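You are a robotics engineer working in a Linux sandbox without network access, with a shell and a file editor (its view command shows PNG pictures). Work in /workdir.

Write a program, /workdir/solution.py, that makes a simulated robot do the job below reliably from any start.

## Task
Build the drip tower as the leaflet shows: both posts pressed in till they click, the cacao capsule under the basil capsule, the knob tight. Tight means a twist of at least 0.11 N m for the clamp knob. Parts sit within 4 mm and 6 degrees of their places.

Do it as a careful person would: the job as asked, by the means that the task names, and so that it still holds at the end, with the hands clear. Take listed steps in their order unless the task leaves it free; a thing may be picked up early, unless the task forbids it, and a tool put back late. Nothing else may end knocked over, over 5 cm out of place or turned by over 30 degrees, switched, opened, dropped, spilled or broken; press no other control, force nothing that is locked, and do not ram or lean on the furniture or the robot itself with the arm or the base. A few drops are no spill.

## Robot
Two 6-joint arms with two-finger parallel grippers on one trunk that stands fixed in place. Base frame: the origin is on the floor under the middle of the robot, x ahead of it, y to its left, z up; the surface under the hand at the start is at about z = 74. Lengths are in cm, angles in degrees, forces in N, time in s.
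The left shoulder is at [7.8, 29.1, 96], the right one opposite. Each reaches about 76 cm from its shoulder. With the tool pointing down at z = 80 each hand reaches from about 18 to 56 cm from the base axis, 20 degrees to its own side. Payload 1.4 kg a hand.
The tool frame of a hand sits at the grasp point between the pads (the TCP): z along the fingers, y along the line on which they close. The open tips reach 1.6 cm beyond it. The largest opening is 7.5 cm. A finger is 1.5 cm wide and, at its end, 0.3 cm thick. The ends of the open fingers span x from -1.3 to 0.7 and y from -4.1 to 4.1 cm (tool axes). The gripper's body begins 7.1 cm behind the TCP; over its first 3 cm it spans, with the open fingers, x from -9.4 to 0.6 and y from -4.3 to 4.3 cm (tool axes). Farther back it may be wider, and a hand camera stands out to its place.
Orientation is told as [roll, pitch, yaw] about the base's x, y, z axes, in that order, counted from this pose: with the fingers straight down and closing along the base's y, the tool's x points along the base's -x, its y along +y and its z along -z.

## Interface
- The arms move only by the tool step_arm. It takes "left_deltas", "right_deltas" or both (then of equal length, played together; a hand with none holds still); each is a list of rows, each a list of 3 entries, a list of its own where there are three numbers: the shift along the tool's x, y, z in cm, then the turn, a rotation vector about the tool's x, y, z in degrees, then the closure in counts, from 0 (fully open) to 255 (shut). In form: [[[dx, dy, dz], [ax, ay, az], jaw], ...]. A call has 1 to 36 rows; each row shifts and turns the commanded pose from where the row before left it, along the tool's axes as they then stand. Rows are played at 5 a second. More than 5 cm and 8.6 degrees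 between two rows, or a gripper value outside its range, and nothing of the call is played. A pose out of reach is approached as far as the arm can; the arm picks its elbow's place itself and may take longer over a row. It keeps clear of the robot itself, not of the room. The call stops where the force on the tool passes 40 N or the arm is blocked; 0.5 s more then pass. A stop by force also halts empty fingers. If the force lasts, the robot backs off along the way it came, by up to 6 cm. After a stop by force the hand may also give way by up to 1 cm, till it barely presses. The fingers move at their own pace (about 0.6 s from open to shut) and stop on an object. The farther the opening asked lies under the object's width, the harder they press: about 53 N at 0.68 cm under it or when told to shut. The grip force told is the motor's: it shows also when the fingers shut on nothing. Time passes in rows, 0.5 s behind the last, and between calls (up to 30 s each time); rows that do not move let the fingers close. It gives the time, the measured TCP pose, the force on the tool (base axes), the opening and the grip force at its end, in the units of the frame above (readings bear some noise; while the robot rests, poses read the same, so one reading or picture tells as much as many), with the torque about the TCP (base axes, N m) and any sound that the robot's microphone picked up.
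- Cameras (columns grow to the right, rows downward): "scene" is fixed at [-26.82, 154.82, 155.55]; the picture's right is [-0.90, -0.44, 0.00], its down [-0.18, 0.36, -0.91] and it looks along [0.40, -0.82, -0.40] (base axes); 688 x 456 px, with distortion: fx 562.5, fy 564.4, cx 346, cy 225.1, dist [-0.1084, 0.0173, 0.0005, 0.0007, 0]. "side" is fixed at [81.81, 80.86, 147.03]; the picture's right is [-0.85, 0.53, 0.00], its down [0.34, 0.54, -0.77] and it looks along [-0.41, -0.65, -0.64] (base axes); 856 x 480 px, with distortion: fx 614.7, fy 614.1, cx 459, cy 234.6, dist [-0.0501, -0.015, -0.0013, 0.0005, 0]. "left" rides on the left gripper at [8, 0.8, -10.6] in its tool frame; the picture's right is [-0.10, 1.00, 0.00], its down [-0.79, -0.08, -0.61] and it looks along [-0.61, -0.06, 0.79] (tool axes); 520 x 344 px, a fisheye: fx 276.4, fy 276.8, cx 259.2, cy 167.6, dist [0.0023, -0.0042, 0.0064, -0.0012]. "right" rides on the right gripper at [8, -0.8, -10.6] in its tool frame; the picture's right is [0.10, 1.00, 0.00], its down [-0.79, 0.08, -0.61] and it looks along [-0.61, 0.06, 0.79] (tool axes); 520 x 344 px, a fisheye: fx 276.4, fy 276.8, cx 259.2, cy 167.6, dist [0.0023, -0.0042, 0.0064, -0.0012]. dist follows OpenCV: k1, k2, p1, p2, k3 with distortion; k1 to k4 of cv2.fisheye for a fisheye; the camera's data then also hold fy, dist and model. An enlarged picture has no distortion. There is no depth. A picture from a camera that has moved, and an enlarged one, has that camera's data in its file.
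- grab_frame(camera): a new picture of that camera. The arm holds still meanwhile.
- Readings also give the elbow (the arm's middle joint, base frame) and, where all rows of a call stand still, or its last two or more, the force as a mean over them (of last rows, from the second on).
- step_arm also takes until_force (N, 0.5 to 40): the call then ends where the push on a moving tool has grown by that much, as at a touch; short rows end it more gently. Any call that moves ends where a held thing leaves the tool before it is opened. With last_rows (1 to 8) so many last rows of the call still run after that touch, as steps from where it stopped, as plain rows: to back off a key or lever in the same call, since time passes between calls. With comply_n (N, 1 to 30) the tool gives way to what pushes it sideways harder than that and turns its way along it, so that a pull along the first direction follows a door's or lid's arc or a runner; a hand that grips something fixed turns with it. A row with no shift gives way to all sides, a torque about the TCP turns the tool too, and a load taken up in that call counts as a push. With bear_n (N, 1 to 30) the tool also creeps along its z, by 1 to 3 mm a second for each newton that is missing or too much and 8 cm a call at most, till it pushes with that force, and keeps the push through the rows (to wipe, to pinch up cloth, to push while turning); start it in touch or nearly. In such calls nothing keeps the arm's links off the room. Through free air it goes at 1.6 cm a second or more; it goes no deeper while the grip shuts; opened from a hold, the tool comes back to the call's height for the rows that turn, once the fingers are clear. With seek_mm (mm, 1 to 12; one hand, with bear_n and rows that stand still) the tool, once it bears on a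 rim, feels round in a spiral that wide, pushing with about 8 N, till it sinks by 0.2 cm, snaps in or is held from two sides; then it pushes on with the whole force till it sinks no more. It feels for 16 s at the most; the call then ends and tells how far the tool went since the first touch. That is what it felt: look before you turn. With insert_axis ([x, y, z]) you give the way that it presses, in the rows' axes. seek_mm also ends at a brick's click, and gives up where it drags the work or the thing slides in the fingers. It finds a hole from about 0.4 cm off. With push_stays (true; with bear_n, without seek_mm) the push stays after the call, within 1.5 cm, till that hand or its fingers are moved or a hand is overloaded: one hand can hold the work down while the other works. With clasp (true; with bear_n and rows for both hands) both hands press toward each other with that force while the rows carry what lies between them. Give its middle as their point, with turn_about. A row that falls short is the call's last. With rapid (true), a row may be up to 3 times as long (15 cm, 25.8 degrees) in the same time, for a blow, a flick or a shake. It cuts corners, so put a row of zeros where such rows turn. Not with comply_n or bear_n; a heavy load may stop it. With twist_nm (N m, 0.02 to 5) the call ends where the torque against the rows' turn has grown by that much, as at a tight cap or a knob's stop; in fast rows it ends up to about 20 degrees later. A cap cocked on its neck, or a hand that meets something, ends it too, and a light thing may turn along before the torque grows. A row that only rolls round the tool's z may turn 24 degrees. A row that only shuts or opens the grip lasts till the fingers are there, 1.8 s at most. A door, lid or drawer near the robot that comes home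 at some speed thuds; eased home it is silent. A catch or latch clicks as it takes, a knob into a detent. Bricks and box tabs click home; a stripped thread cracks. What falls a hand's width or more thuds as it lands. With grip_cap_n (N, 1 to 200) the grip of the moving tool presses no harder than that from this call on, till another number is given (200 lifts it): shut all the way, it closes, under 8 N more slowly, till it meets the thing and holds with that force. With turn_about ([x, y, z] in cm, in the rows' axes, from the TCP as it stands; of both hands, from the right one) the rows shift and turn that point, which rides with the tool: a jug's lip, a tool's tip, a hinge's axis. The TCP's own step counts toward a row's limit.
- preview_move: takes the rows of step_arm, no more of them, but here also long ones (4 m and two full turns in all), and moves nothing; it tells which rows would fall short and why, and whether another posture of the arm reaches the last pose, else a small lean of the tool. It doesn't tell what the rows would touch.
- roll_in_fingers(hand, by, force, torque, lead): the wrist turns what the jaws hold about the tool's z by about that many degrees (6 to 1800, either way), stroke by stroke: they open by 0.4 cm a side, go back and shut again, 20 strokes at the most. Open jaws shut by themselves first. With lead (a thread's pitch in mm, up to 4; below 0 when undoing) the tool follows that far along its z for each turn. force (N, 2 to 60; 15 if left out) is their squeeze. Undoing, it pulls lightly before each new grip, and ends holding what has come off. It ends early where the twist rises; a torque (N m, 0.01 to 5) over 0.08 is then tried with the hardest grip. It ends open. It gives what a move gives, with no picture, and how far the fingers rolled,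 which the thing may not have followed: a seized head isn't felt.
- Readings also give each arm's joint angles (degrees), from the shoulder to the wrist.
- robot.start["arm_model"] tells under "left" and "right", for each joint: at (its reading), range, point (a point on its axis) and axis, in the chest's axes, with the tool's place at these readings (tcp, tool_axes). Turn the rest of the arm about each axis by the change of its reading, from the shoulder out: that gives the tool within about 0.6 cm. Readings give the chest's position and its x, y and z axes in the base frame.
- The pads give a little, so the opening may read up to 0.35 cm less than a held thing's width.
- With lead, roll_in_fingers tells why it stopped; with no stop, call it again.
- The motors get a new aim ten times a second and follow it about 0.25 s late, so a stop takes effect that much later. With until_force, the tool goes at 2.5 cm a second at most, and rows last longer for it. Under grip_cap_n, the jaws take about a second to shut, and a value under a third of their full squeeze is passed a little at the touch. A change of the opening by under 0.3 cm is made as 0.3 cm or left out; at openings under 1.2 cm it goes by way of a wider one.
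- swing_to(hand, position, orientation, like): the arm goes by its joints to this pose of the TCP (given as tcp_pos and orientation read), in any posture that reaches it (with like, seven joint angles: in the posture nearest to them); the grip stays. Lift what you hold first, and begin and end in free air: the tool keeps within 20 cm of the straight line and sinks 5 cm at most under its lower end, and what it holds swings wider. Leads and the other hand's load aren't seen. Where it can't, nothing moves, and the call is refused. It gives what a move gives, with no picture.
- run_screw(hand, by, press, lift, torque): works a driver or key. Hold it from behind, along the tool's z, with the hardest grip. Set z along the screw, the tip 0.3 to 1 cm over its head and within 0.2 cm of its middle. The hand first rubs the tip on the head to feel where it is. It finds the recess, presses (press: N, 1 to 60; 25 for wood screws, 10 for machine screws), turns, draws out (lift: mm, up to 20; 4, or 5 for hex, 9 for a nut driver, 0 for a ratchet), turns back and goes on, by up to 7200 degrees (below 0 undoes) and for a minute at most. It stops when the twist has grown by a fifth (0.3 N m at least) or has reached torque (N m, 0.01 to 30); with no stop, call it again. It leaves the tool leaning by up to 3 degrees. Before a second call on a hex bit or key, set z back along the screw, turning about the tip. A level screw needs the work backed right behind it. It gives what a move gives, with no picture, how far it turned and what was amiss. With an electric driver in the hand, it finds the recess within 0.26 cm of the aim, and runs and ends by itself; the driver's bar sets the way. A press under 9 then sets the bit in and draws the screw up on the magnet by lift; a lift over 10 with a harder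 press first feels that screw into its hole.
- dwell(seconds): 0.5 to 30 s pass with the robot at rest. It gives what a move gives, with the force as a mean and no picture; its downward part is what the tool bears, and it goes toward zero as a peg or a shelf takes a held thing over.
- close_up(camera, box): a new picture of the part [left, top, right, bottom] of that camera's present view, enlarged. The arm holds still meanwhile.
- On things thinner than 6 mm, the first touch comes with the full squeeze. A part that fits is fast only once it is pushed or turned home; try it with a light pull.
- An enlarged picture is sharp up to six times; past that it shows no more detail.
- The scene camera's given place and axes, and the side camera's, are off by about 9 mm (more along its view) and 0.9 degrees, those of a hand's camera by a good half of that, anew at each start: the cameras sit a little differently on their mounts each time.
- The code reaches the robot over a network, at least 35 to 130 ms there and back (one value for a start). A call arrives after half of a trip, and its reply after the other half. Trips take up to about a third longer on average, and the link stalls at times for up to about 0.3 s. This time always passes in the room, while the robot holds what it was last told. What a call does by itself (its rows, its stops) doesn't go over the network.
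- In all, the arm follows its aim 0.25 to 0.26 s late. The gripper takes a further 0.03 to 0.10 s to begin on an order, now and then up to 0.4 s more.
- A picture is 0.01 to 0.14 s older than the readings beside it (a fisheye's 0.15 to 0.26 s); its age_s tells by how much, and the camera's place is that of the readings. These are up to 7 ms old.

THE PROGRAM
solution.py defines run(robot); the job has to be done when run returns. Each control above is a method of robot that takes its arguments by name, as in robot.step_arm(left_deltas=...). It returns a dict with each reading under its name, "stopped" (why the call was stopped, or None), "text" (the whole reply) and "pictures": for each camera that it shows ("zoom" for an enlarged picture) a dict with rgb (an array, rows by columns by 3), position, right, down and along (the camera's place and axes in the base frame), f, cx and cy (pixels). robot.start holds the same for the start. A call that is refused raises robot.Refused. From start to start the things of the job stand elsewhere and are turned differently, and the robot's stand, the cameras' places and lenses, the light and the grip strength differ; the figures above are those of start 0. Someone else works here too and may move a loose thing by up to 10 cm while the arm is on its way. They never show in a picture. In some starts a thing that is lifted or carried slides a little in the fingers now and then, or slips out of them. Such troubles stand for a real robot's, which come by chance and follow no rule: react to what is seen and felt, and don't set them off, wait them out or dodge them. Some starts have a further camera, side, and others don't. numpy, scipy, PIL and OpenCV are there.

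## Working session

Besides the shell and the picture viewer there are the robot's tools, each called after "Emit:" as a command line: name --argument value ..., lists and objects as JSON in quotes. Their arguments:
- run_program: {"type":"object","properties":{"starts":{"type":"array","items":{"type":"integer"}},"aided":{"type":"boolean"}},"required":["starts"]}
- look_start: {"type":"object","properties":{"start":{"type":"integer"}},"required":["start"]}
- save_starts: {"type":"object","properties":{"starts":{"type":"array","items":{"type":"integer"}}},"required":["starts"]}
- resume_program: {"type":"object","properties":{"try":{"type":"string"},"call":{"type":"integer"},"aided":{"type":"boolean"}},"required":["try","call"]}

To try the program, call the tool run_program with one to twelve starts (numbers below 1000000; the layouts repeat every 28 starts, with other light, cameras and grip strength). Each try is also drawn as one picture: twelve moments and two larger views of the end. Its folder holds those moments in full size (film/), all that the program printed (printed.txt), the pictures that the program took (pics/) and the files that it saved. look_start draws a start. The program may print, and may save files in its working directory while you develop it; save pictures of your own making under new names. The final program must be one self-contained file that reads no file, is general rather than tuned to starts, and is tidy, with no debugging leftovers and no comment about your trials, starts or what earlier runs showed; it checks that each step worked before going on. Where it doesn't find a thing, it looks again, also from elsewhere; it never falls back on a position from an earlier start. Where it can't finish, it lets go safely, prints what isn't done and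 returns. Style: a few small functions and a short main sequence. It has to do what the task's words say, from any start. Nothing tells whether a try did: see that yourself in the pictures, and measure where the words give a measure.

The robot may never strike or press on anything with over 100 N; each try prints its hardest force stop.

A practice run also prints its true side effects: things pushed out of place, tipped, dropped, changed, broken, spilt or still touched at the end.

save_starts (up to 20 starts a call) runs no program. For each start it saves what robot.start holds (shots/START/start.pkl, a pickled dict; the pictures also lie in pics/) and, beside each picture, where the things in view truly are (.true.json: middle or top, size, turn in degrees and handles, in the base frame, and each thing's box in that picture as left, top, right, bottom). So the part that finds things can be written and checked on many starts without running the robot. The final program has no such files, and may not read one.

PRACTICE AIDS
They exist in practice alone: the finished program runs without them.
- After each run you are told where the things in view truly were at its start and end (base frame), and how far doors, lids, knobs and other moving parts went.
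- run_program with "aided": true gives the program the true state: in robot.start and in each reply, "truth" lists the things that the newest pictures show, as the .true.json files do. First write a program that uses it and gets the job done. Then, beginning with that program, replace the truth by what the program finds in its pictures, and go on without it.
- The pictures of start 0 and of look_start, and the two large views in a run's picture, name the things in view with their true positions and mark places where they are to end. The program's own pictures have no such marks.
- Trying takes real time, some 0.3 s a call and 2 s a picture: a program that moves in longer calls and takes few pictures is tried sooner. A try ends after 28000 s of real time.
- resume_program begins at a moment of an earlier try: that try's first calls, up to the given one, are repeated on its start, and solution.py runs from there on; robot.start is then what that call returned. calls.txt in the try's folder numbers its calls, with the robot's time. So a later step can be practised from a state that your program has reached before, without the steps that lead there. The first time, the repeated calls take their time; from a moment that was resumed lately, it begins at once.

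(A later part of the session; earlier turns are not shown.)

```bash
cd /workdir/src; cat a_math.py b_shapes.py c_parts.py
```

```text
"""Builds the drip tower with both arms, guided by the two hand cameras.

One Kalman filter holds the pose of every part and the errors of both arms; it is fed by fitting the parts'
edges to pictures. Lengths are in cm, angles in degrees, forces in N. Poses are 4x4 matrices.
"""
from functools import cached_property, lru_cache

import cv2
import numpy as np
from scipy.sparse.csgraph import dijkstra
from scipy.spatial import ConvexHull
from scipy.spatial.transform import Rotation

inv, norm = np.linalg.inv, np.linalg.norm
X, Y, Z = range(3)
TABLE = 74.0
DEG = np.pi / 180


class Trouble(Exception):
    """A step did not work."""


# ---------------------------------------------------------------- poses

def shift(x=0.0, y=0.0, z=0.0):
    T = np.zeros(np.broadcast(x, y, z).shape + (4, 4)) + np.eye(4)
    T[..., X, 3], T[..., Y, 3], T[..., Z, 3] = x, y, z
    return T


def turn(axis, degrees):
    a, i, j = np.radians(degrees), (axis + 1) % 3, (axis + 2) % 3
    T = np.zeros(np.shape(a) + (4, 4)) + np.eye(4)
    T[..., i, i] = T[..., j, j] = np.cos(a)
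    T[..., j, i], T[..., i, j] = np.sin(a), -np.sin(a)
    return T


def pose(R, p):
    T = shift(*p)
    T[:3, :3] = R
    return T


def twist(d):
    """The pose made of the shift d[:3] and the rotation vector d[3:] (radians)."""
    return pose(Rotation.from_rotvec(d[3:]).as_matrix(), d[:3])


def between(A, B):
    """The twist that takes pose A to pose B, in A's axes."""
    D = inv(A) @ B
    return np.concatenate([D[..., :3, 3], Rotation.from_matrix(D[..., :3, :3]).as_rotvec()], -1)


def apply(T, points):
    return points @ np.swapaxes(T[..., :3, :3], -1, -2) + (T[:3, 3] if T.ndim == 2 else T[..., None, :3, 3])


def adjoint(T):
    """Maps a twist in T's axes to one in the base frame."""
    R = T[:3, :3]
    return np.block([[R, np.cross(T[:3, 3], R.T).T], [np.zeros((3, 3)), R]])


def heading(T):
    return np.degrees(np.arctan2(T[..., Y, X], T[..., X, X]))


def lean(T):
    return np.degrees(np.arccos(np.clip(T[..., Z, Z], -1, 1)))


def wrap(degrees, period=360):
    return (degrees + period / 2) % period - period / 2


def spread(sideways, up, tilt, yaw):
    """Standard deviations of a pose, from cm and degrees."""
    return np.array([sideways, sideways, up, tilt * DEG, tilt * DEG, yaw * DEG])


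def pointing(azimuth, tilt):
    """A tool that points down, leaning forward by tilt toward azimuth."""
    return turn(Z, azimuth) @ turn(Y, 180 - np.asarray(tilt, float))


# ---------------------------------------------------------------- kinematics of one arm (side: left 1, right -1)

LOWER = np.array([-148, -88, 18, -88, 2, -118.])
UPPER = np.array([173, 118, 175, 88, 178, 118.])
JOINT_AXES = (Z, Y, Y, Y, X, Z)
UPPER_ARM, FOREARM, WRIST_LINK, ELBOW_BEND = 26.4, 25.225, 7.4, 13.77
WRIST_TO_TOOL = shift(4.4, 0, 16.63)


def shoulder(side):
    return shift(6, 30 * side, 96)


def senses(side):
    return np.array([-side, 1, 1, 1, -side, -side])


def links(side, q):
    """The frames behind the six joints and the tool's frame, seen from the shoulder."""
    angles = (q - [0, 0, ELBOW_BEND, -ELBOW_BEND, 90, 0]) * senses(side)
    steps = shift(), shift(2), shift(z=UPPER_ARM), shift(z=FOREARM), shift(z=WRIST_LINK), shift()
    frames = [np.eye(4)]
    for j, (step, axis) in enumerate(zip(steps, JOINT_AXES)):
        frames.append(frames[-1] @ step @ turn(axis, angles[..., j]))
    return np.stack(frames[1:] + [frames[-1] @ WRIST_TO_TOOL], -3)


def joint_lines(side, frames):
    """A point on each joint's axis, and the axis."""
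    axes = np.stack([frames[..., j, :3, axis] for j, axis in enumerate(JOINT_AXES)], -2)
    return frames[..., :6, :3, 3], axes * senses(side)[:, None]


def solve_joints(side, T):
    """The joint angles for the tool pose T seen from the shoulder; nan where it is out of reach."""
    x, y, z = np.moveaxis((T @ inv(WRIST_TO_TOOL))[..., :3, 3], -1, 0)
    swing = np.arctan2(y, x)
    M = turn(Z, -np.degrees(swing)) @ T
    pitch = np.arctan2(M[..., X, Z], M[..., Z, Z]) % (2 * np.pi)
    r, z = np.hypot(x, y) - 2 - WRIST_LINK * np.sin(pitch), z - WRIST_LINK * np.cos(pitch)
    k = (r * r + z * z - UPPER_ARM ** 2 - FOREARM ** 2) / (2 * UPPER_ARM * FOREARM)
    elbow = np.arccos(np.where(np.abs(k) <= 1, k, np.nan))
    lift = np.arctan2(r, z) - np.arctan2(FOREARM * np.sin(elbow), UPPER_ARM + FOREARM * np.cos(elbow))
    angles = np.stack([swing, lift, elbow, pitch - lift - elbow, -np.arcsin(np.clip(M[..., Y, Z], -1, 1)),
                       np.arctan2(M[..., Y, X], M[..., Y, Y])], -1)
    return np.degrees(angles) * senses(side) + [0, 0, ELBOW_BEND, -ELBOW_BEND, 90, 0]


def joint_room(q):
    """How far the joints are from their limits; negative where q can't be reached."""
    return np.nan_to_num(np.minimum(q - LOWER, UPPER - q).min(-1), nan=-99)


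def gravity_levers(side, q):
    """The lever of the hand's weight about each joint, in units of 30 cm."""
    frames = links(side, q)
    points, axes = joint_lines(side, frames)
    return -np.cross(axes, (frames[..., 5, :, :] @ shift(z=7))[..., None, :3, 3] - points)[..., Z] / 30


# ---------------------------------------------------------------- shapes

def corners(width, depth, z, x=0.0):
    return np.array([[x + i * width / 2, j * depth / 2, z] for i, j in ((1, 1), (-1, 1), (-1, -1), (1, -1))])


def ring(radius, z, x=0.0, count=20):
    a = np.arange(count) * 2 * np.pi / count
    return np.c_[x + radius * np.cos(a), radius * np.sin(a), np.full(count, z)]


class Solid:
    """A convex solid, perhaps with an upright bore; a clear one hides nothing."""

    def __init__(self, vertices, bore=0.0, x=0.0, clear=False):
        planes = ConvexHull(vertices).equations
        self.planes = planes[np.unique(planes.round(3), axis=0, return_index=True)[1]]
        self.vertices, self.bore, self.x, self.clear = vertices, bore, x, clear
        self.middle = vertices.mean(0)
        self.radius = norm(vertices - self.middle, axis=1).max()

    def distance(self, points):
        outside = (points @ self.planes[:, :3].T + self.planes[:, 3]).max(1)
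        return np.maximum(outside, self.bore - np.hypot(points[:, X] - self.x, points[:, Y])) if self.bore else outside

    def hides(self, points, eye, grow):
        """Which lines of sight from the points to the eye pass through the solid, grown by a margin."""
        rays, hidden = eye - points, np.zeros(len(points), bool)
        nearest = np.clip(((self.middle - points) * rays).sum(1) / (rays * rays).sum(1), 0, 1)
        close = norm(points + nearest[:, None] * rays - self.middle, axis=1) < self.radius + abs(grow)
        if close.any() and not self.clear:
            points, rays = points[close], rays[close]
            slope = rays @ self.planes[:, :3].T + 1e-12
            t = (grow - self.planes[:, 3] - points @ self.planes[:, :3].T) / slope
            ends = np.where(slope < 0, t, 0).max(1).clip(0), np.where(slope > 0, t, 1).min(1).clip(None, 1)
            off_axis = np.max([norm((points + t[:, None] * rays)[:, :2] - [self.x, 0], axis=1) for t in ends], 0)
            hidden[close] = (ends[0] < ends[1]) & (off_axis > (self.bore - grow if self.bore else -1))
        return hidden


class Shape:
    """A thing's sharp edges (points with directions), round walls and solids, in its own frame."""

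    def __init__(self):
        self.points, self.directions, self.walls, self.solids = np.zeros((0, 3)), np.zeros((0, 3)), [], []

    def edge(self, points, directions):
        self.points = np.vstack([self.points, points])
        self.directions = np.vstack([self.directions, np.broadcast_to(directions, points.shape)])
        return self

    def line(self, a, b, count=8):
        a, b = np.array(a, float), np.array(b, float)
        return self.edge(a + np.outer(np.linspace(.12, .88, count), b - a), (b - a) / norm(b - a))

    def circle(self, radius, z, x=0.0, count=36):
        return self.edge(ring(radius, z, x, count), np.cross([0, 0, 1], ring(1, 0, 0, count)))

    def rectangle(self, width, depth, z, x=0.0, count=8):
        c = corners(width, depth, z, x)
        for i in range(4):
            self.line(c[i], c[i - 1], count)
        return self

    def solid(self, *vertices, **options):
        self.solids.append(Solid(np.vstack(vertices), **options))
        return self

    def block(self, width, depth, low, high, x=0.0, count=8, ends=(1, 1), uprights=None, bore=0.0):
        foot, top = corners(width, depth, low, x), corners(width, depth, high, x)
        for a, b in zip(foot, top):
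            self.line(a, b, uprights or max(3, count // 2))
        for z in np.compress(ends, (low, high)):
            self.rectangle(width, depth, z, x, count)
        return self.solid(foot, top, bore=bore, x=x)

    def drum(self, radius, low, high, x=0.0, top=None, ends=(1, 1), count=6, **options):
        rims = (radius, low), (top or radius, high)
        for r, z in np.compress(ends, rims, 0):
            self.circle(r, z, x, 36 if r > 1 else 16)
        if count:
            self.walls.append((x, *rims, count))
        return self.solid(*[ring(r, z, x) for r, z in rims], x=x, **options)

    def outline(self, eye):
        """The sharp edges and the walls' silhouettes as seen from the eye."""
        view = Shape().edge(self.points, self.directions)
        for x, (r0, z0), (r1, z1), count in self.walls:
            k = (r0 + (r1 - r0) * (eye[Z] - z0) / (z1 - z0)) / np.hypot(eye[X] - x, eye[Y])
            for side in (1, -1) if abs(k) < 1 else ():
                a = np.arctan2(eye[Y], eye[X] - x) + side * np.arccos(k)
                view.line(*[(x + r * np.cos(a), r * np.sin(a), z) for r, z in ((r0, z0), (r1, z1))], count)
        return view.points, view.directions

    @cached_property
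    def skin(self):
        """Points spread over the solids, for clearance checks."""
        layers = []
        for solid in self.solids:
            foot, top = (half[::1 + len(half) // 20] for half in np.split(solid.vertices, 2))
            layers += list(np.linspace(foot, top, 2 + int(norm(top[0] - foot[0]) / 2)))
        return np.vstack(layers)

    @cached_property
    def bounds(self):
        """The middle of a ball that holds the shape, and its radius."""
        middle = (self.skin.min(0) + self.skin.max(0)) / 2
        return middle, norm(self.skin - middle, axis=1).max()


# ---------------------------------------------------------------- the gripper, in the tool's frame

FINGER_OUTLINE = np.array([[-5, .21, -3.67], [-.73, -.01, 1.29], [.67, -.01, 1.47], [.72, .27, 1.46],
                           [.66, .78, -1.17], [.66, 2.38, -4.97]])
FINGER_SECTIONS = (1.5, -.65, .28), (-1.2, -2.9, .8), (-3.7, -5.4, 1.9), (-5, -9.4, 2.4), (-6.4, -9.4, 2.1)
PAD = shift(.05, 0, 1.1)


def camera_mount(side):
    """The hand camera's pose in the tool's frame, as drawn."""
    axes = [[-.0975 * side, -.787, -.6093], [.9952, -.077 * side, -.06 * side], [0, -.6122, .7907]]
    return pose(Rotation.from_matrix(axes).as_matrix(), (7.95, .775 * side, -10.585))


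def finger_sections(width, side):
    """Cross-sections of one finger from tip to root (height, back edge and thickness in FINGER_SECTIONS)."""
    return np.array([[[x, side * (width / 2 + y), z] for x in (.7, back) for y in (0, thick)]
                     for z, back, thick in FINGER_SECTIONS])


@lru_cache(256)
def gripper_shape(width):
    shape = Shape()
    for side in (1, -1):
        outline = (FINGER_OUTLINE + [0, width / 2, 0]) * [1, side, 1]
        for a, b, count in zip(outline, outline[1:], (12, 4, 2, 7, 10)):
            shape.line(a, b, count)
        sections = finger_sections(width, side)
        shape.solid(*sections[:2]).solid(*sections[1::2]).solid(*sections[3:])
    shape.solid(corners(10.2, 9.4, -5.9, -4.4), corners(10.2, 9.4, -9, -4.4))
    return shape.solid(ring(3.2, -9, -4.4), ring(4.5, -26, -4.4))


def gripper_balls(width):
    """Balls (middle and radius) that stand for the hand in clearance checks."""
    points = []
    for side in (1, -1):
        sections = finger_sections(width, side)
        points += [np.linspace(a, b, n, endpoint=False) for a, b, n in zip(sections, sections[1:], (4, 2, 1, 1))]
        points += [(sections[1:, :2] + sections[1:, 2:]) / 2]
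    points = np.vstack([p.reshape(-1, 3) for p in points])
    body = [(x, y, -7.6, 2.1) for x in (-.9, -4.4, -7.9) for y in (-3, 0, 3)]
    wrist = [(-4.4, 0, -11.5, 3.6), (-4.4, 0, -16.6, 4.4), (-9, 0, -16.6, 4)]
    camera = [(.5, 0, -12.3, 1.4), (3, 0, -12.3, 1.4), (5.5, 0, -12.3, 1.6), (8.3, 0, -11.8, 2.5)]
    return np.vstack([np.c_[points, np.zeros(len(points))], body, wrist, camera])


# ---------------------------------------------------------------- the parts; z counts from a part's foot

BASE, FLASK, FUNNEL, GLASS, FILTER = 'tower base', 'small flask', 'drip funnel', 'infusion glass', 'stem filter'
CACAO, BASIL, SPREADER, KNOB = 'cacao capsule', 'basil capsule', 'drip spreader', 'clamp knob'
LONG_POST, SHORT_POST, SMALL_ARM, LARGE_ARM = 'long post', 'short post', 'small ring arm', 'large ring arm'
RESERVOIR, LID, NEEDLE = 'rum reservoir', 'reservoir lid', 'valve needle'
FUNNEL_RACK, POST_RACK = 'funnel rack', 'post rack'

RECESS_X, SOCKET_X, ARM_REACH = 3.53, -4.98, 8.5


def ring_arm(outer, inner):
    """The origin lies under the middle of the collar, and x points to the ring."""
    shape = Shape().block(3.18, 3.18, 0, 1.55, count=5, bore=1.1).rectangle(2.1, 2.1, 1.55, count=4)
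    shape.drum(outer, 0, .95, ARM_REACH, bore=inner, count=2).circle(inner, 0, ARM_REACH).circle(inner, .95, ARM_REACH)
    for y in (-.9, .9):
        for z in (0, .95):
            shape.line((1.6, y, z), (ARM_REACH - outer, y, z))
    return shape.solid(corners(3.6, 1.8, 0, 3.3), corners(3.6, 1.8, .95, 3.3))


def beaker(radius, height, flange, level):
    shape = Shape().drum(radius, 1.0, height, ends=(0, 1), count=10, bore=radius - .15, clear=True)
    return shape.drum(flange, level - .4, level, bore=radius, count=0).drum(.5, 0, 1.0, ends=(0, 0), count=0, clear=True)


def post(shoulder_at, top):
    shape = Shape().block(2.79, 2.79, 2.1, shoulder_at, count=5, uprights=12)
    return shape.block(1.88, 1.88, shoulder_at, top, count=4).block(1.35, 1.35, 0, 2.1, count=3, ends=(1, 0))


def capsule():
    return Shape().drum(2.16, 0, 2.12).circle(.365, 2.12, count=12)


SHAPES = {
    BASE: Shape().block(19.98, 11.59, 0, 2.95, count=20, uprights=4, ends=(0, 1)).rectangle(19.98, 11.59, 2.38, count=20)
                 .circle(3.0, 2.95, RECESS_X).rectangle(1.42, 1.42, 2.95, SOCKET_X, 4),
    FLASK: Shape().drum(2.79, 0, 3.68, ends=(1, 0), clear=True).drum(2.79, 3.68, 5.54, top=1.5, ends=(0, 0), clear=True)
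                  .drum(1.5, 5.54, 6.42, ends=(0, 1), count=3, clear=True),
    FUNNEL: Shape().drum(2.4, 1.81, 3.09, count=4).drum(.5, 0, 1.81, top=2.4, ends=(0, 0), count=0),
    GLASS: beaker(2.43, 6.77, 2.99, 3.46),
    RESERVOIR: beaker(2.73, 7.3, 3.3, 3.26),
    FILTER: Shape().drum(2.18, 0, .43, ends=(0, 1), count=0).drum(.29, .43, 7.25, ends=(0, 0), count=12),
    CACAO: capsule(),
    BASIL: capsule(),
    SPREADER: Shape().drum(2.56, .49, 1.58, count=3).circle(.5, 1.58, count=12).drum(2.1, 0, .49, ends=(0, 0), count=0),
    LID: Shape().drum(2.88, .57, 1.5, count=3).circle(.3, 1.5, count=12).drum(2.4, 0, .57, ends=(0, 0), count=0),
    KNOB: Shape().drum(1.55, 1.3, 2.48, ends=(0, 1), count=4).drum(1.39, 0, 1.3, ends=(1, 0), count=4),
    NEEDLE: Shape().drum(.855, 6.49, 7.9).drum(.22, 0, 6.49, ends=(0, 0), count=14),
    LONG_POST: post(13.57, 15.18).rectangle(1.41, 1.41, 15.18, count=4),
    SHORT_POST: post(10.33, 11.79).drum(.36, 11.79, 13.1, ends=(0, 0), count=4),
    SMALL_ARM: ring_arm(3.47, 2.71),
    LARGE_ARM: ring_arm(3.75, 3.01),
    FUNNEL_RACK: Shape().block(26.04, 8.4, 0, 4.45, -10.02, 16, ends=(0, 1), uprights=5)
                        .circle(2.73, 4.45, -9.02).circle(3.02, 4.45, -18.81),
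    POST_RACK: Shape().block(19, 5.58, 0, 4.47, count=16, ends=(0, 1), uprights=5),
}
```

```bash
cd /workdir/src; cat d_world.py e_vision.py f_scene.py
```

```text
# ---------------------------------------------------------------- the estimate of arms and things

class Belief:
    """A Kalman filter over six-vectors: small errors of poses, and joint offsets."""

    def __init__(self):
        self.guesses, self.cov = [], np.zeros((0, 0))

    def add(self, guess, sigma):
        guess.at = slice(len(self.cov), len(self.cov) + 6)
        self.guesses.append(guess)
        self.cov = np.pad(self.cov, (0, 6))
        self.loosen(guess, sigma)
        return guess

    def loosen(self, guess, sigma):
        self.cov[guess.at, guess.at] += np.diag(np.square(sigma))

    def renew(self, guess, J, sigma):
        """From now on the error of guess is J times the errors held so far, plus new noise."""
        rows = J @ self.cov
        self.cov[guess.at], self.cov[:, guess.at] = rows, rows.T
        self.cov[guess.at, guess.at] = rows @ J.T
        self.loosen(guess, sigma)

    def slopes(self, *terms):
        """The 6 x n matrix that holds each (guess, 6 x 6 block) of terms in that guess's columns."""
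        J = np.zeros((6, len(self.cov)))
        for guess, block in terms:
            J[:, guess.at] += block
        return J

    def update(self, residual, noise):
        """residual() gives the measured less the expected twist, and its slopes."""
        total = np.zeros(len(self.cov))
        for _ in range(4):
            error, J = residual()
            gain = self.cov @ J.T @ inv(J @ self.cov @ J.T + noise)
            step = gain @ (error + J @ total) - total
            total += step
            for guess in self.guesses:
                guess.nudge(step[guess.at])
            if norm(J @ step) < .02:
                break
        self.cov -= gain @ (J @ self.cov)
        self.cov = (self.cov + self.cov.T) / 2


class Offsets:
    def __init__(self, value):
        self.value = np.array(value, float)

    def nudge(self, step):
        self.value = self.value + step


class Frame:
    def __init__(self, T):
        self.T = T

    def nudge(self, step):
        self.T = self.T @ twist(step)


class ArmModel:
    """Where an arm's tool and camera truly are, given its joint readings q."""
    WOBBLE = spread(.04, .04, .06, .1)

    def __init__(self, belief, side):
        self.belief, self.side, self.q, self.width = belief, side, np.zeros(6), 7.5
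        self.root = belief.add(Frame(shoulder(side)), spread(1.2, 1.0, .9, .9))
        self.zero = belief.add(Offsets(np.zeros(6)), [1.2, 1.2, 1.2, 3, 3, 3])
        self.sag = belief.add(Offsets([0, .37, 0, .5, 1.25, 0]), [0, .15, .15, .25, .3, 0])
        self.wobble = belief.add(Frame(np.eye(4)), self.WOBBLE)
        self.mount = belief.add(Frame(camera_mount(side)), spread(.4, .6, .45, .45))

    def set_joints(self, q):
        """The part of the error that follows no rule fades as the posture changes."""
        keep = np.exp(-np.abs(q - self.q).max() / 12)
        self.q, self.wobble.T = q, twist(keep * between(np.eye(4), self.wobble.T))
        self.belief.renew(self.wobble, self.belief.slopes((self.wobble, keep * np.eye(6))),
                          self.WOBBLE * np.sqrt(1 - keep ** 2))

    def frames(self, q):
        true = q + self.zero.value + self.sag.value * gravity_levers(self.side, q)
        return self.root.T @ links(self.side, true)

    def tool_at(self, q):
        return self.frames(q)[..., 6, :, :] @ self.wobble.T

    def joints_for(self, T):
        q = solve_joints(self.side, inv(self.root.T) @ T @ inv(self.wobble.T)) - self.zero.value
        return q - self.sag.value * gravity_levers(self.side, q)

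    @property
    def pose(self):
        return self.tool_at(self.q)

    @property
    def camera(self):
        return self.pose @ self.mount.T

    def slopes(self):
        points, axes = joint_lines(self.side, self.frames(self.q))
        joints = np.c_[np.cross(points, axes), axes].T * DEG
        return self.belief.slopes((self.root, adjoint(self.root.T)), (self.zero, joints),
                                  (self.sag, joints * gravity_levers(self.side, self.q)),
                                  (self.wobble, adjoint(self.pose)))

    def camera_slopes(self):
        return self.slopes() + self.belief.slopes((self.mount, adjoint(self.camera)))


class Thing(Frame):
    """A part or a rack. Its pose T counts from the hand that holds it, else from the robot's base."""

    def __init__(self, belief, name, shape):
        super().__init__(np.eye(4))
        self.belief, self.name, self.shape, self.holder, self.known = belief, name, shape, None, False
        belief.add(self, np.zeros(6))

    @property
    def pose(self):
        return self.holder.pose @ self.T if self.holder else self.T

    @property
    def middle(self):
        return apply(self.pose, self.shape.bounds[0])

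    def slopes(self):
        return self.belief.slopes((self, adjoint(self.pose))) + (self.holder.slopes() if self.holder else 0)

    def put(self, T, sigma, like=None, holder=None):
        """Take the thing to be at T, as far off as the thing or arm named by like, and by sigma more."""
        J = (like.slopes() if like else self.belief.slopes()) - (holder.slopes() if holder else 0)
        self.belief.renew(self, adjoint(inv(T)) @ J, sigma)
        self.T, self.holder, self.known = inv(holder.pose) @ T if holder else T, holder, True


# ---------------------------------------------------------------- fitting edges to pictures

class Picture:
    def __init__(self, rgb, focal, centre, fisheye=None):
        self.rgb, self.focal, self.centre, self.fisheye = rgb, np.array(focal), np.array(centre), fisheye
        self.size = np.array(rgb.shape[1::-1])

    def pixels(self, points):
        """Where points in the camera's frame show."""
        flat, depth = points[..., :2], points[..., 2:]
        if self.fisheye is None:
            return flat / np.maximum(depth, 1e-3) * self.focal + self.centre
        radius = norm(flat, axis=-1, keepdims=True) + 1e-9
        angle = np.arctan2(radius, depth)
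        return flat / radius * angle * np.polyval([*self.fisheye[3::-1], 1], angle ** 2) * self.focal + self.centre

    def shows(self, pixels, border=3):
        return ((pixels > border) & (pixels < self.size - 1 - border)).all(-1)

    @cached_property
    def half(self):
        return Picture(cv2.pyrDown(self.rgb), self.focal / 2, self.centre / 2, self.fisheye)

    @cached_property
    def smooth(self):
        return cv2.GaussianBlur(self.rgb.astype(np.float32), (0, 0), .7)

    @cached_property
    def field(self):
        return edge_field(cv2.GaussianBlur(self.smooth, (0, 0), .8))

    def sample(self, pixels):
        pixels = pixels.astype(np.float32)
        return cv2.remap(self.smooth, pixels[..., X], pixels[..., Y], cv2.INTER_LINEAR, borderMode=cv2.BORDER_REPLICATE)

    def offsets(self, pixels, normals, sigma):
        """How far along each normal the nearby edge lies, and how sure that is (0 to 1)."""
        steps = np.arange(-int(3 * sigma) - 3, int(3 * sigma) + 4)
        across, along = pixels[:, None] + steps[:, None] * normals[:, None], normals[:, None, ::-1] * [1, -1]
        profile = sum(self.sample(across + k * along) for k in (-1.5, 0, 1.5)) / 3
        slope = norm(profile[:, 2:] - profile[:, :-2], axis=2) / 2
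        before, here, after = slope[:, :-2], slope[:, 1:-1], slope[:, 2:]
        contrast = here / (1.6 + .03 * profile[:, 2:-2].mean(2))
        peak = (here > before) & (here >= after) & (contrast > .5)
        place = steps[2:-2] + peak * .5 * (before - after) / np.minimum(before - 2 * here + after, -1e-6)
        weight = peak * contrast ** 2 / (1 + contrast ** 2) * np.exp(-.5 * (place / sigma) ** 2)
        total = weight.sum(1)
        return (weight * place).sum(1) / (total + 1e-9), total / (total + .15)

    def best_shift(self, pixels, normals, reach):
        """The shift of a whole outline, up to reach pixels, at which it meets the most edges."""
        field, size, score = np.pad(self.field, ((reach, reach), (reach, reach), (0, 0))), 2 * reach + 1, 0
        for (x, y), direction in zip(np.round(pixels).astype(int), doubled(normals)):
            score = score + field[y:y + size, x:x + size] @ direction
        steps = np.arange(-reach, reach + 1)
        score = score * (1 - .15 * (steps ** 2 + steps[:, None] ** 2) / reach ** 2)
        return steps[list(np.unravel_index(score.argmax(), score.shape))][::-1]


def edge_field(image, floor=1.5):
    """Per pixel, the edge's normal with its angle doubled, and a length near 1 where the edge is clear."""
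    gx, gy = cv2.Sobel(image, -1, 1, 0, scale=1 / 8), cv2.Sobel(image, -1, 0, 1, scale=1 / 8)
    xx, xy, yy = (np.einsum('ijk,ijk->ij', a, b) for a, b in ((gx, gx), (gx, gy), (gy, gy)))
    return np.dstack([xx - yy, 2 * xy]) / (xx + yy + (floor + .03 * image[..., 1]) ** 2)[..., None]


def doubled(normals):
    return np.c_[normals[:, X] ** 2 - normals[:, Y] ** 2, 2 * normals[:, X] * normals[:, Y]].astype(np.float32)


def project(picture, T, points, directions):
    """Pixels and normals of a shape's edge points at pose T, and how they move along the normal as T twists."""
    moved = picture.pixels(apply(T, points + 1e-3 * np.r_[np.zeros((1, 3)), np.eye(3)][:, None]))
    slopes = np.moveaxis(moved[1:] - moved[0], 0, 1) * 1e3
    tangents = np.einsum('ni,nij->nj', directions, slopes)
    normals = tangents[:, ::-1] * [-1, 1] / (norm(tangents, axis=1, keepdims=True) + 1e-9)
    push = np.einsum('nij,nj->ni', slopes, normals)
    return moved[0], normals, np.c_[push, np.cross(points, push)]


def hidden(points, eye, screens):
    """Which points the screens, each a shape with its pose and a margin, hide from the eye."""
    out = np.zeros(len(points), bool)
    for shape, T, grow in screens:
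        back = inv(T)
        local, local_eye = apply(back, points), apply(back, eye)
        for solid in shape.solids:
            out |= solid.hides(local, local_eye, grow)
    return out


def visible_edges(picture, shape, T, screens):
    """The edge points of a shape that show in the picture. All poses count from the camera."""
    eye = inv(T)[:3, 3]
    points, directions = shape.outline(eye)
    sight = (points - eye) / norm(points - eye, axis=1, keepdims=True)
    keep = picture.shows(picture.pixels(apply(T, points))) & (np.abs((sight * directions).sum(1)) < .97)
    points, directions = points[keep], directions[keep]
    keep = ~hidden(apply(T, points), np.zeros(3), screens)
    return points[keep], directions[keep]


class Fit:
    """The pose T, from the camera, at which a shape's edges best meet those of a picture.

    It starts from a guess with covariance prior. score (0 to 1) tells how well they meet, and count on how many
    points; info is what the picture alone tells about the pose.
    """

    def __init__(self, picture, shape, guess, prior, screens, self_hiding=True):
        self.T, self.score, self.count, self.info = guess, 0.0, 0, np.zeros((6, 6))
        self.guess, self.stiffness = guess, inv(prior + 1e-10 * np.eye(6))
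        for stage in range(2):
            own = [(shape, self.T, -.03)] * self_hiding
            self.edges = visible_edges(picture, shape, self.T, screens + own)
            self.count = len(self.edges[0])
            if self.count < 10:
                self.score = 0.0
                return
            if stage:
                self.refine(picture, (1.5, 1.2, 1, 1))
            else:
                self.search(picture, prior)

    def search(self, picture, prior):
        pixels, _, J = project(picture, self.T, *self.edges)
        doubt, levels = np.sqrt(np.percentile(((J @ prior) * J).sum(1), 90)), [picture]
        while doubt > 3 * 2 ** (len(levels) - 1) and np.ptp(pixels, axis=0).max() > 35 * 2 ** len(levels):
            levels.append(levels[-1].half)
        if doubt > 1:
            pixels, normals, J = project(levels[-1], self.T, *self.edges)
            inside, reach = levels[-1].shows(pixels, 0), int(min(3 * doubt / 2 ** (len(levels) - 1) + 2, 60))
            self.step(J, normals @ levels[-1].best_shift(pixels[inside], normals[inside], reach), np.ones(len(J)))
        for level in levels[::-1]:
            self.refine(level, (2.5, 2, 1.5, 1.2) if level is levels[-1] and doubt > 1 else (1.5, 1.2))

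    def refine(self, picture, sigmas):
        for sigma in sigmas:
            pixels, normals, J = project(picture, self.T, *self.edges)
            offsets, sure = picture.offsets(pixels, normals, sigma)
            sure = sure * picture.shows(pixels)
            self.step(J, 1.15 * offsets, sure)
        self.score = (sure * np.exp(-.25 * offsets ** 2)).mean() / .85

    def step(self, J, offsets, weights):
        self.info = (J.T * weights) @ J * .5
        pull = J.T @ (weights * offsets) * .5 - self.stiffness @ between(self.guess, self.T)
        self.T = self.T @ twist(np.linalg.solve(self.info + self.stiffness, pull))

    def noise(self):
        """The covariance of the measured pose, allowing for small errors in the shape's measures."""
        points = self.edges[0]
        middle = points.mean(0)
        size, sight = norm(points - middle, axis=1).mean(), middle - inv(self.T)[:3, 3]
        floor = np.diag(np.r_[[.012] * 3, [.012 / size] * 3] ** 2)
        floor[:3, :3] += np.outer(sight, sight) * (.015 / size) ** 2
        lever = adjoint(shift(*middle))
        return inv(self.info + np.diag([1e-3] * 3 + [1e-1] * 3)) + lever @ floor @ lever.T

    def remainder(self):
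        """The twist by which the guess has held the fit back."""
        pull = self.stiffness @ between(self.guess, self.T)
        return np.linalg.solve(self.info + np.diag([1e-3] * 3 + [1e-1] * 3), pull)


def as_picture(data):
    fisheye = data['dist'] if data.get('model') == 'fisheye' else None
    return Picture(np.asarray(data['rgb']), (data['f'], data.get('fy', data['f'])), (data['cx'], data['cy']), fisheye)


# ---------------------------------------------------------------- the scene: what is where, and what is in the way

TRUNK = Shape().solid(corners(24, 100, 84, 1), corners(24, 100, 97, 1))
CAMERA_BOOM = Shape().solid(corners(3, 3.6, -10.4, 8.3), corners(3, 3.6, -13.6, 8.3)).solid(
    corners(7, 1.4, -11.6, 3.5), corners(7, 1.4, -13, 3.5))
LIMBS = [Shape().solid(ring(3.8, -3, count=8), ring(3.8, length + 3, count=8)) for length in (UPPER_ARM, FOREARM)]
FOREARM_BALLS = np.array([[0, 0, z, 4.2] for z in np.linspace(3, FOREARM, 5)])
SEEN = .55


class View:
    """A picture from one arm's camera, with the postures of both arms at that moment."""

    def __init__(self, arm, picture, arms):
        self.arm, self.picture, self.postures = arm, picture, [(a, a.q, a.width) for a in arms]
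        self.q, self.width = arm.q, arm.width

    @property
    def camera(self):
        return self.arm.frames(self.q)[6] @ self.arm.mount.T

    @cached_property
    def free(self):
        """A mask of the pixels that neither the hand nor the picture's border spoils."""
        mask = np.ones(self.picture.rgb.shape[:2], np.uint8)
        for solid in gripper_shape(round(self.width, 1)).solids[:-1]:
            pixels = self.picture.pixels(apply(inv(self.arm.mount.T), solid.vertices)).clip(-3000, 3000)
            cv2.fillConvexPoly(mask, cv2.convexHull(pixels.astype(np.int32)), 0)
        mask[int(self.picture.pixels(np.array([0, .5, 1]))[Y]):] = 0
        return cv2.erode(mask, np.ones((9, 9), np.uint8), borderValue=0)

    def __enter__(self):
        self.now = [(arm, arm.q, arm.width) for arm, _, _ in self.postures]
        self.restore(self.postures)

    def __exit__(self, *_):
        self.restore(self.now)

    @staticmethod
    def restore(postures):
        for arm, q, arm.width in postures:
            arm.set_joints(q)


class Scene:
    def __init__(self):
        self.belief, self.arms = Belief(), []
        self.things = {name: Thing(self.belief, name, shape) for name, shape in SHAPES.items()}

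    def __getitem__(self, name):
        return self.things[name]

    def known(self, but=()):
        return [thing for thing in self.things.values() if thing.known and thing not in but]

    @staticmethod
    def arm_shapes(arm):
        frames = arm.frames(arm.q)
        return [(gripper_shape(round(arm.width, 1)), arm.pose), (CAMERA_BOOM, arm.pose), *zip(LIMBS, frames[1:3])]

    def screens(self, arm, but=()):
        """All that may hide something from the arm's camera, with poses from that camera."""
        back = inv(arm.camera)
        screens = [(thing.shape, back @ thing.pose, .04) for thing in self.known(but)]
        for other in self.arms:
            shapes = self.arm_shapes(other)
            screens += [(shape, back @ T, .12) for shape, T in (shapes[:1] if other is arm else shapes)]
        return screens

    def obstacles(self, arm, but=()):
        """All that the arm must keep clear of."""
        shapes = [(thing.shape, thing.pose) for thing in self.known(but) if thing.holder is not arm]
        return shapes + [(TRUNK, np.eye(4))] + [s for other in self.arms if other is not arm for s in self.arm_shapes(other)]

    def relative(self, arm, thing):
        """The thing's pose from the arm's camera, and the slopes of its error."""
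        return inv(arm.camera) @ thing.pose, adjoint(inv(thing.pose)) @ (thing.slopes() - arm.camera_slopes())

    def fit(self, arm, picture, thing, sigma=np.zeros(6), nudge=np.eye(4)):
        """Fits a thing where it is expected, allowing for sigma more doubt than the filter has."""
        T, J = self.relative(arm, thing)
        prior = J @ self.belief.cov @ J.T + np.diag(np.square(sigma))
        return Fit(picture, thing.shape, T @ nudge, prior, self.screens(arm, [thing]))

    def absorb(self, arm, thing, fit):
        def residual():
            T, J = self.relative(arm, thing)
            return between(T, fit.T) + fit.remainder(), J
        self.belief.update(residual, fit.noise())

    def watch(self, arm, picture, things):
        """Corrects the estimate by those of the things that show where they are expected. Returns their fits."""
        fits = {}
        for thing in things:
            fits[thing] = fit = self.fit(arm, picture, thing)
            if fit.score > SEEN:
                self.absorb(arm, thing, fit)
        return fits

    def watch_fingers(self, arm, picture):
        """Corrects the camera's place on the hand by the fingers' outline."""
        def relative():
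            return inv(arm.mount.T), self.belief.slopes((arm.mount, -adjoint(arm.mount.T)))

        def residual():
            T, J = relative()
            return between(T, fit.T) + fit.remainder(), J
        T, J = relative()
        fit = Fit(picture, gripper_shape(arm.width), T, J @ self.belief.cov @ J.T, [], self_hiding=False)
        if fit.score > .7:
            self.belief.update(residual, fit.noise() + np.diag(spread(.04, .04, .15, .15) ** 2))
        return fit.score > .7


def clearance(balls, obstacles, table=True):
    """For each row of balls (middle and radius), the least distance to the obstacles; at most 4 cm."""
    points, radii = balls[..., :3].reshape(-1, 3), balls[..., 3].ravel()
    gaps = np.minimum(points[:, Z] - TABLE if table else np.inf, radii + 4)
    for shape, T in obstacles:
        middle, radius = shape.bounds
        near = np.flatnonzero(np.square(points - apply(T, middle)).sum(1) < np.square(radius + gaps))
        if len(near):
            local = apply(inv(T), points[near])
            gaps[near] = np.min([gaps[near]] + [solid.distance(local) for solid in shape.solids], 0)
    return (gaps - radii).reshape(balls.shape[:-1]).min(-1)


def carry(T, balls):
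    """The balls moved to each of the poses T."""
    points = apply(T, balls[:, :3])
    return np.concatenate([points, np.broadcast_to(balls[:, 3:], points.shape[:-1] + (1,))], -1)


def as_balls(points):
    return np.c_[points, np.zeros(len(points))]
```

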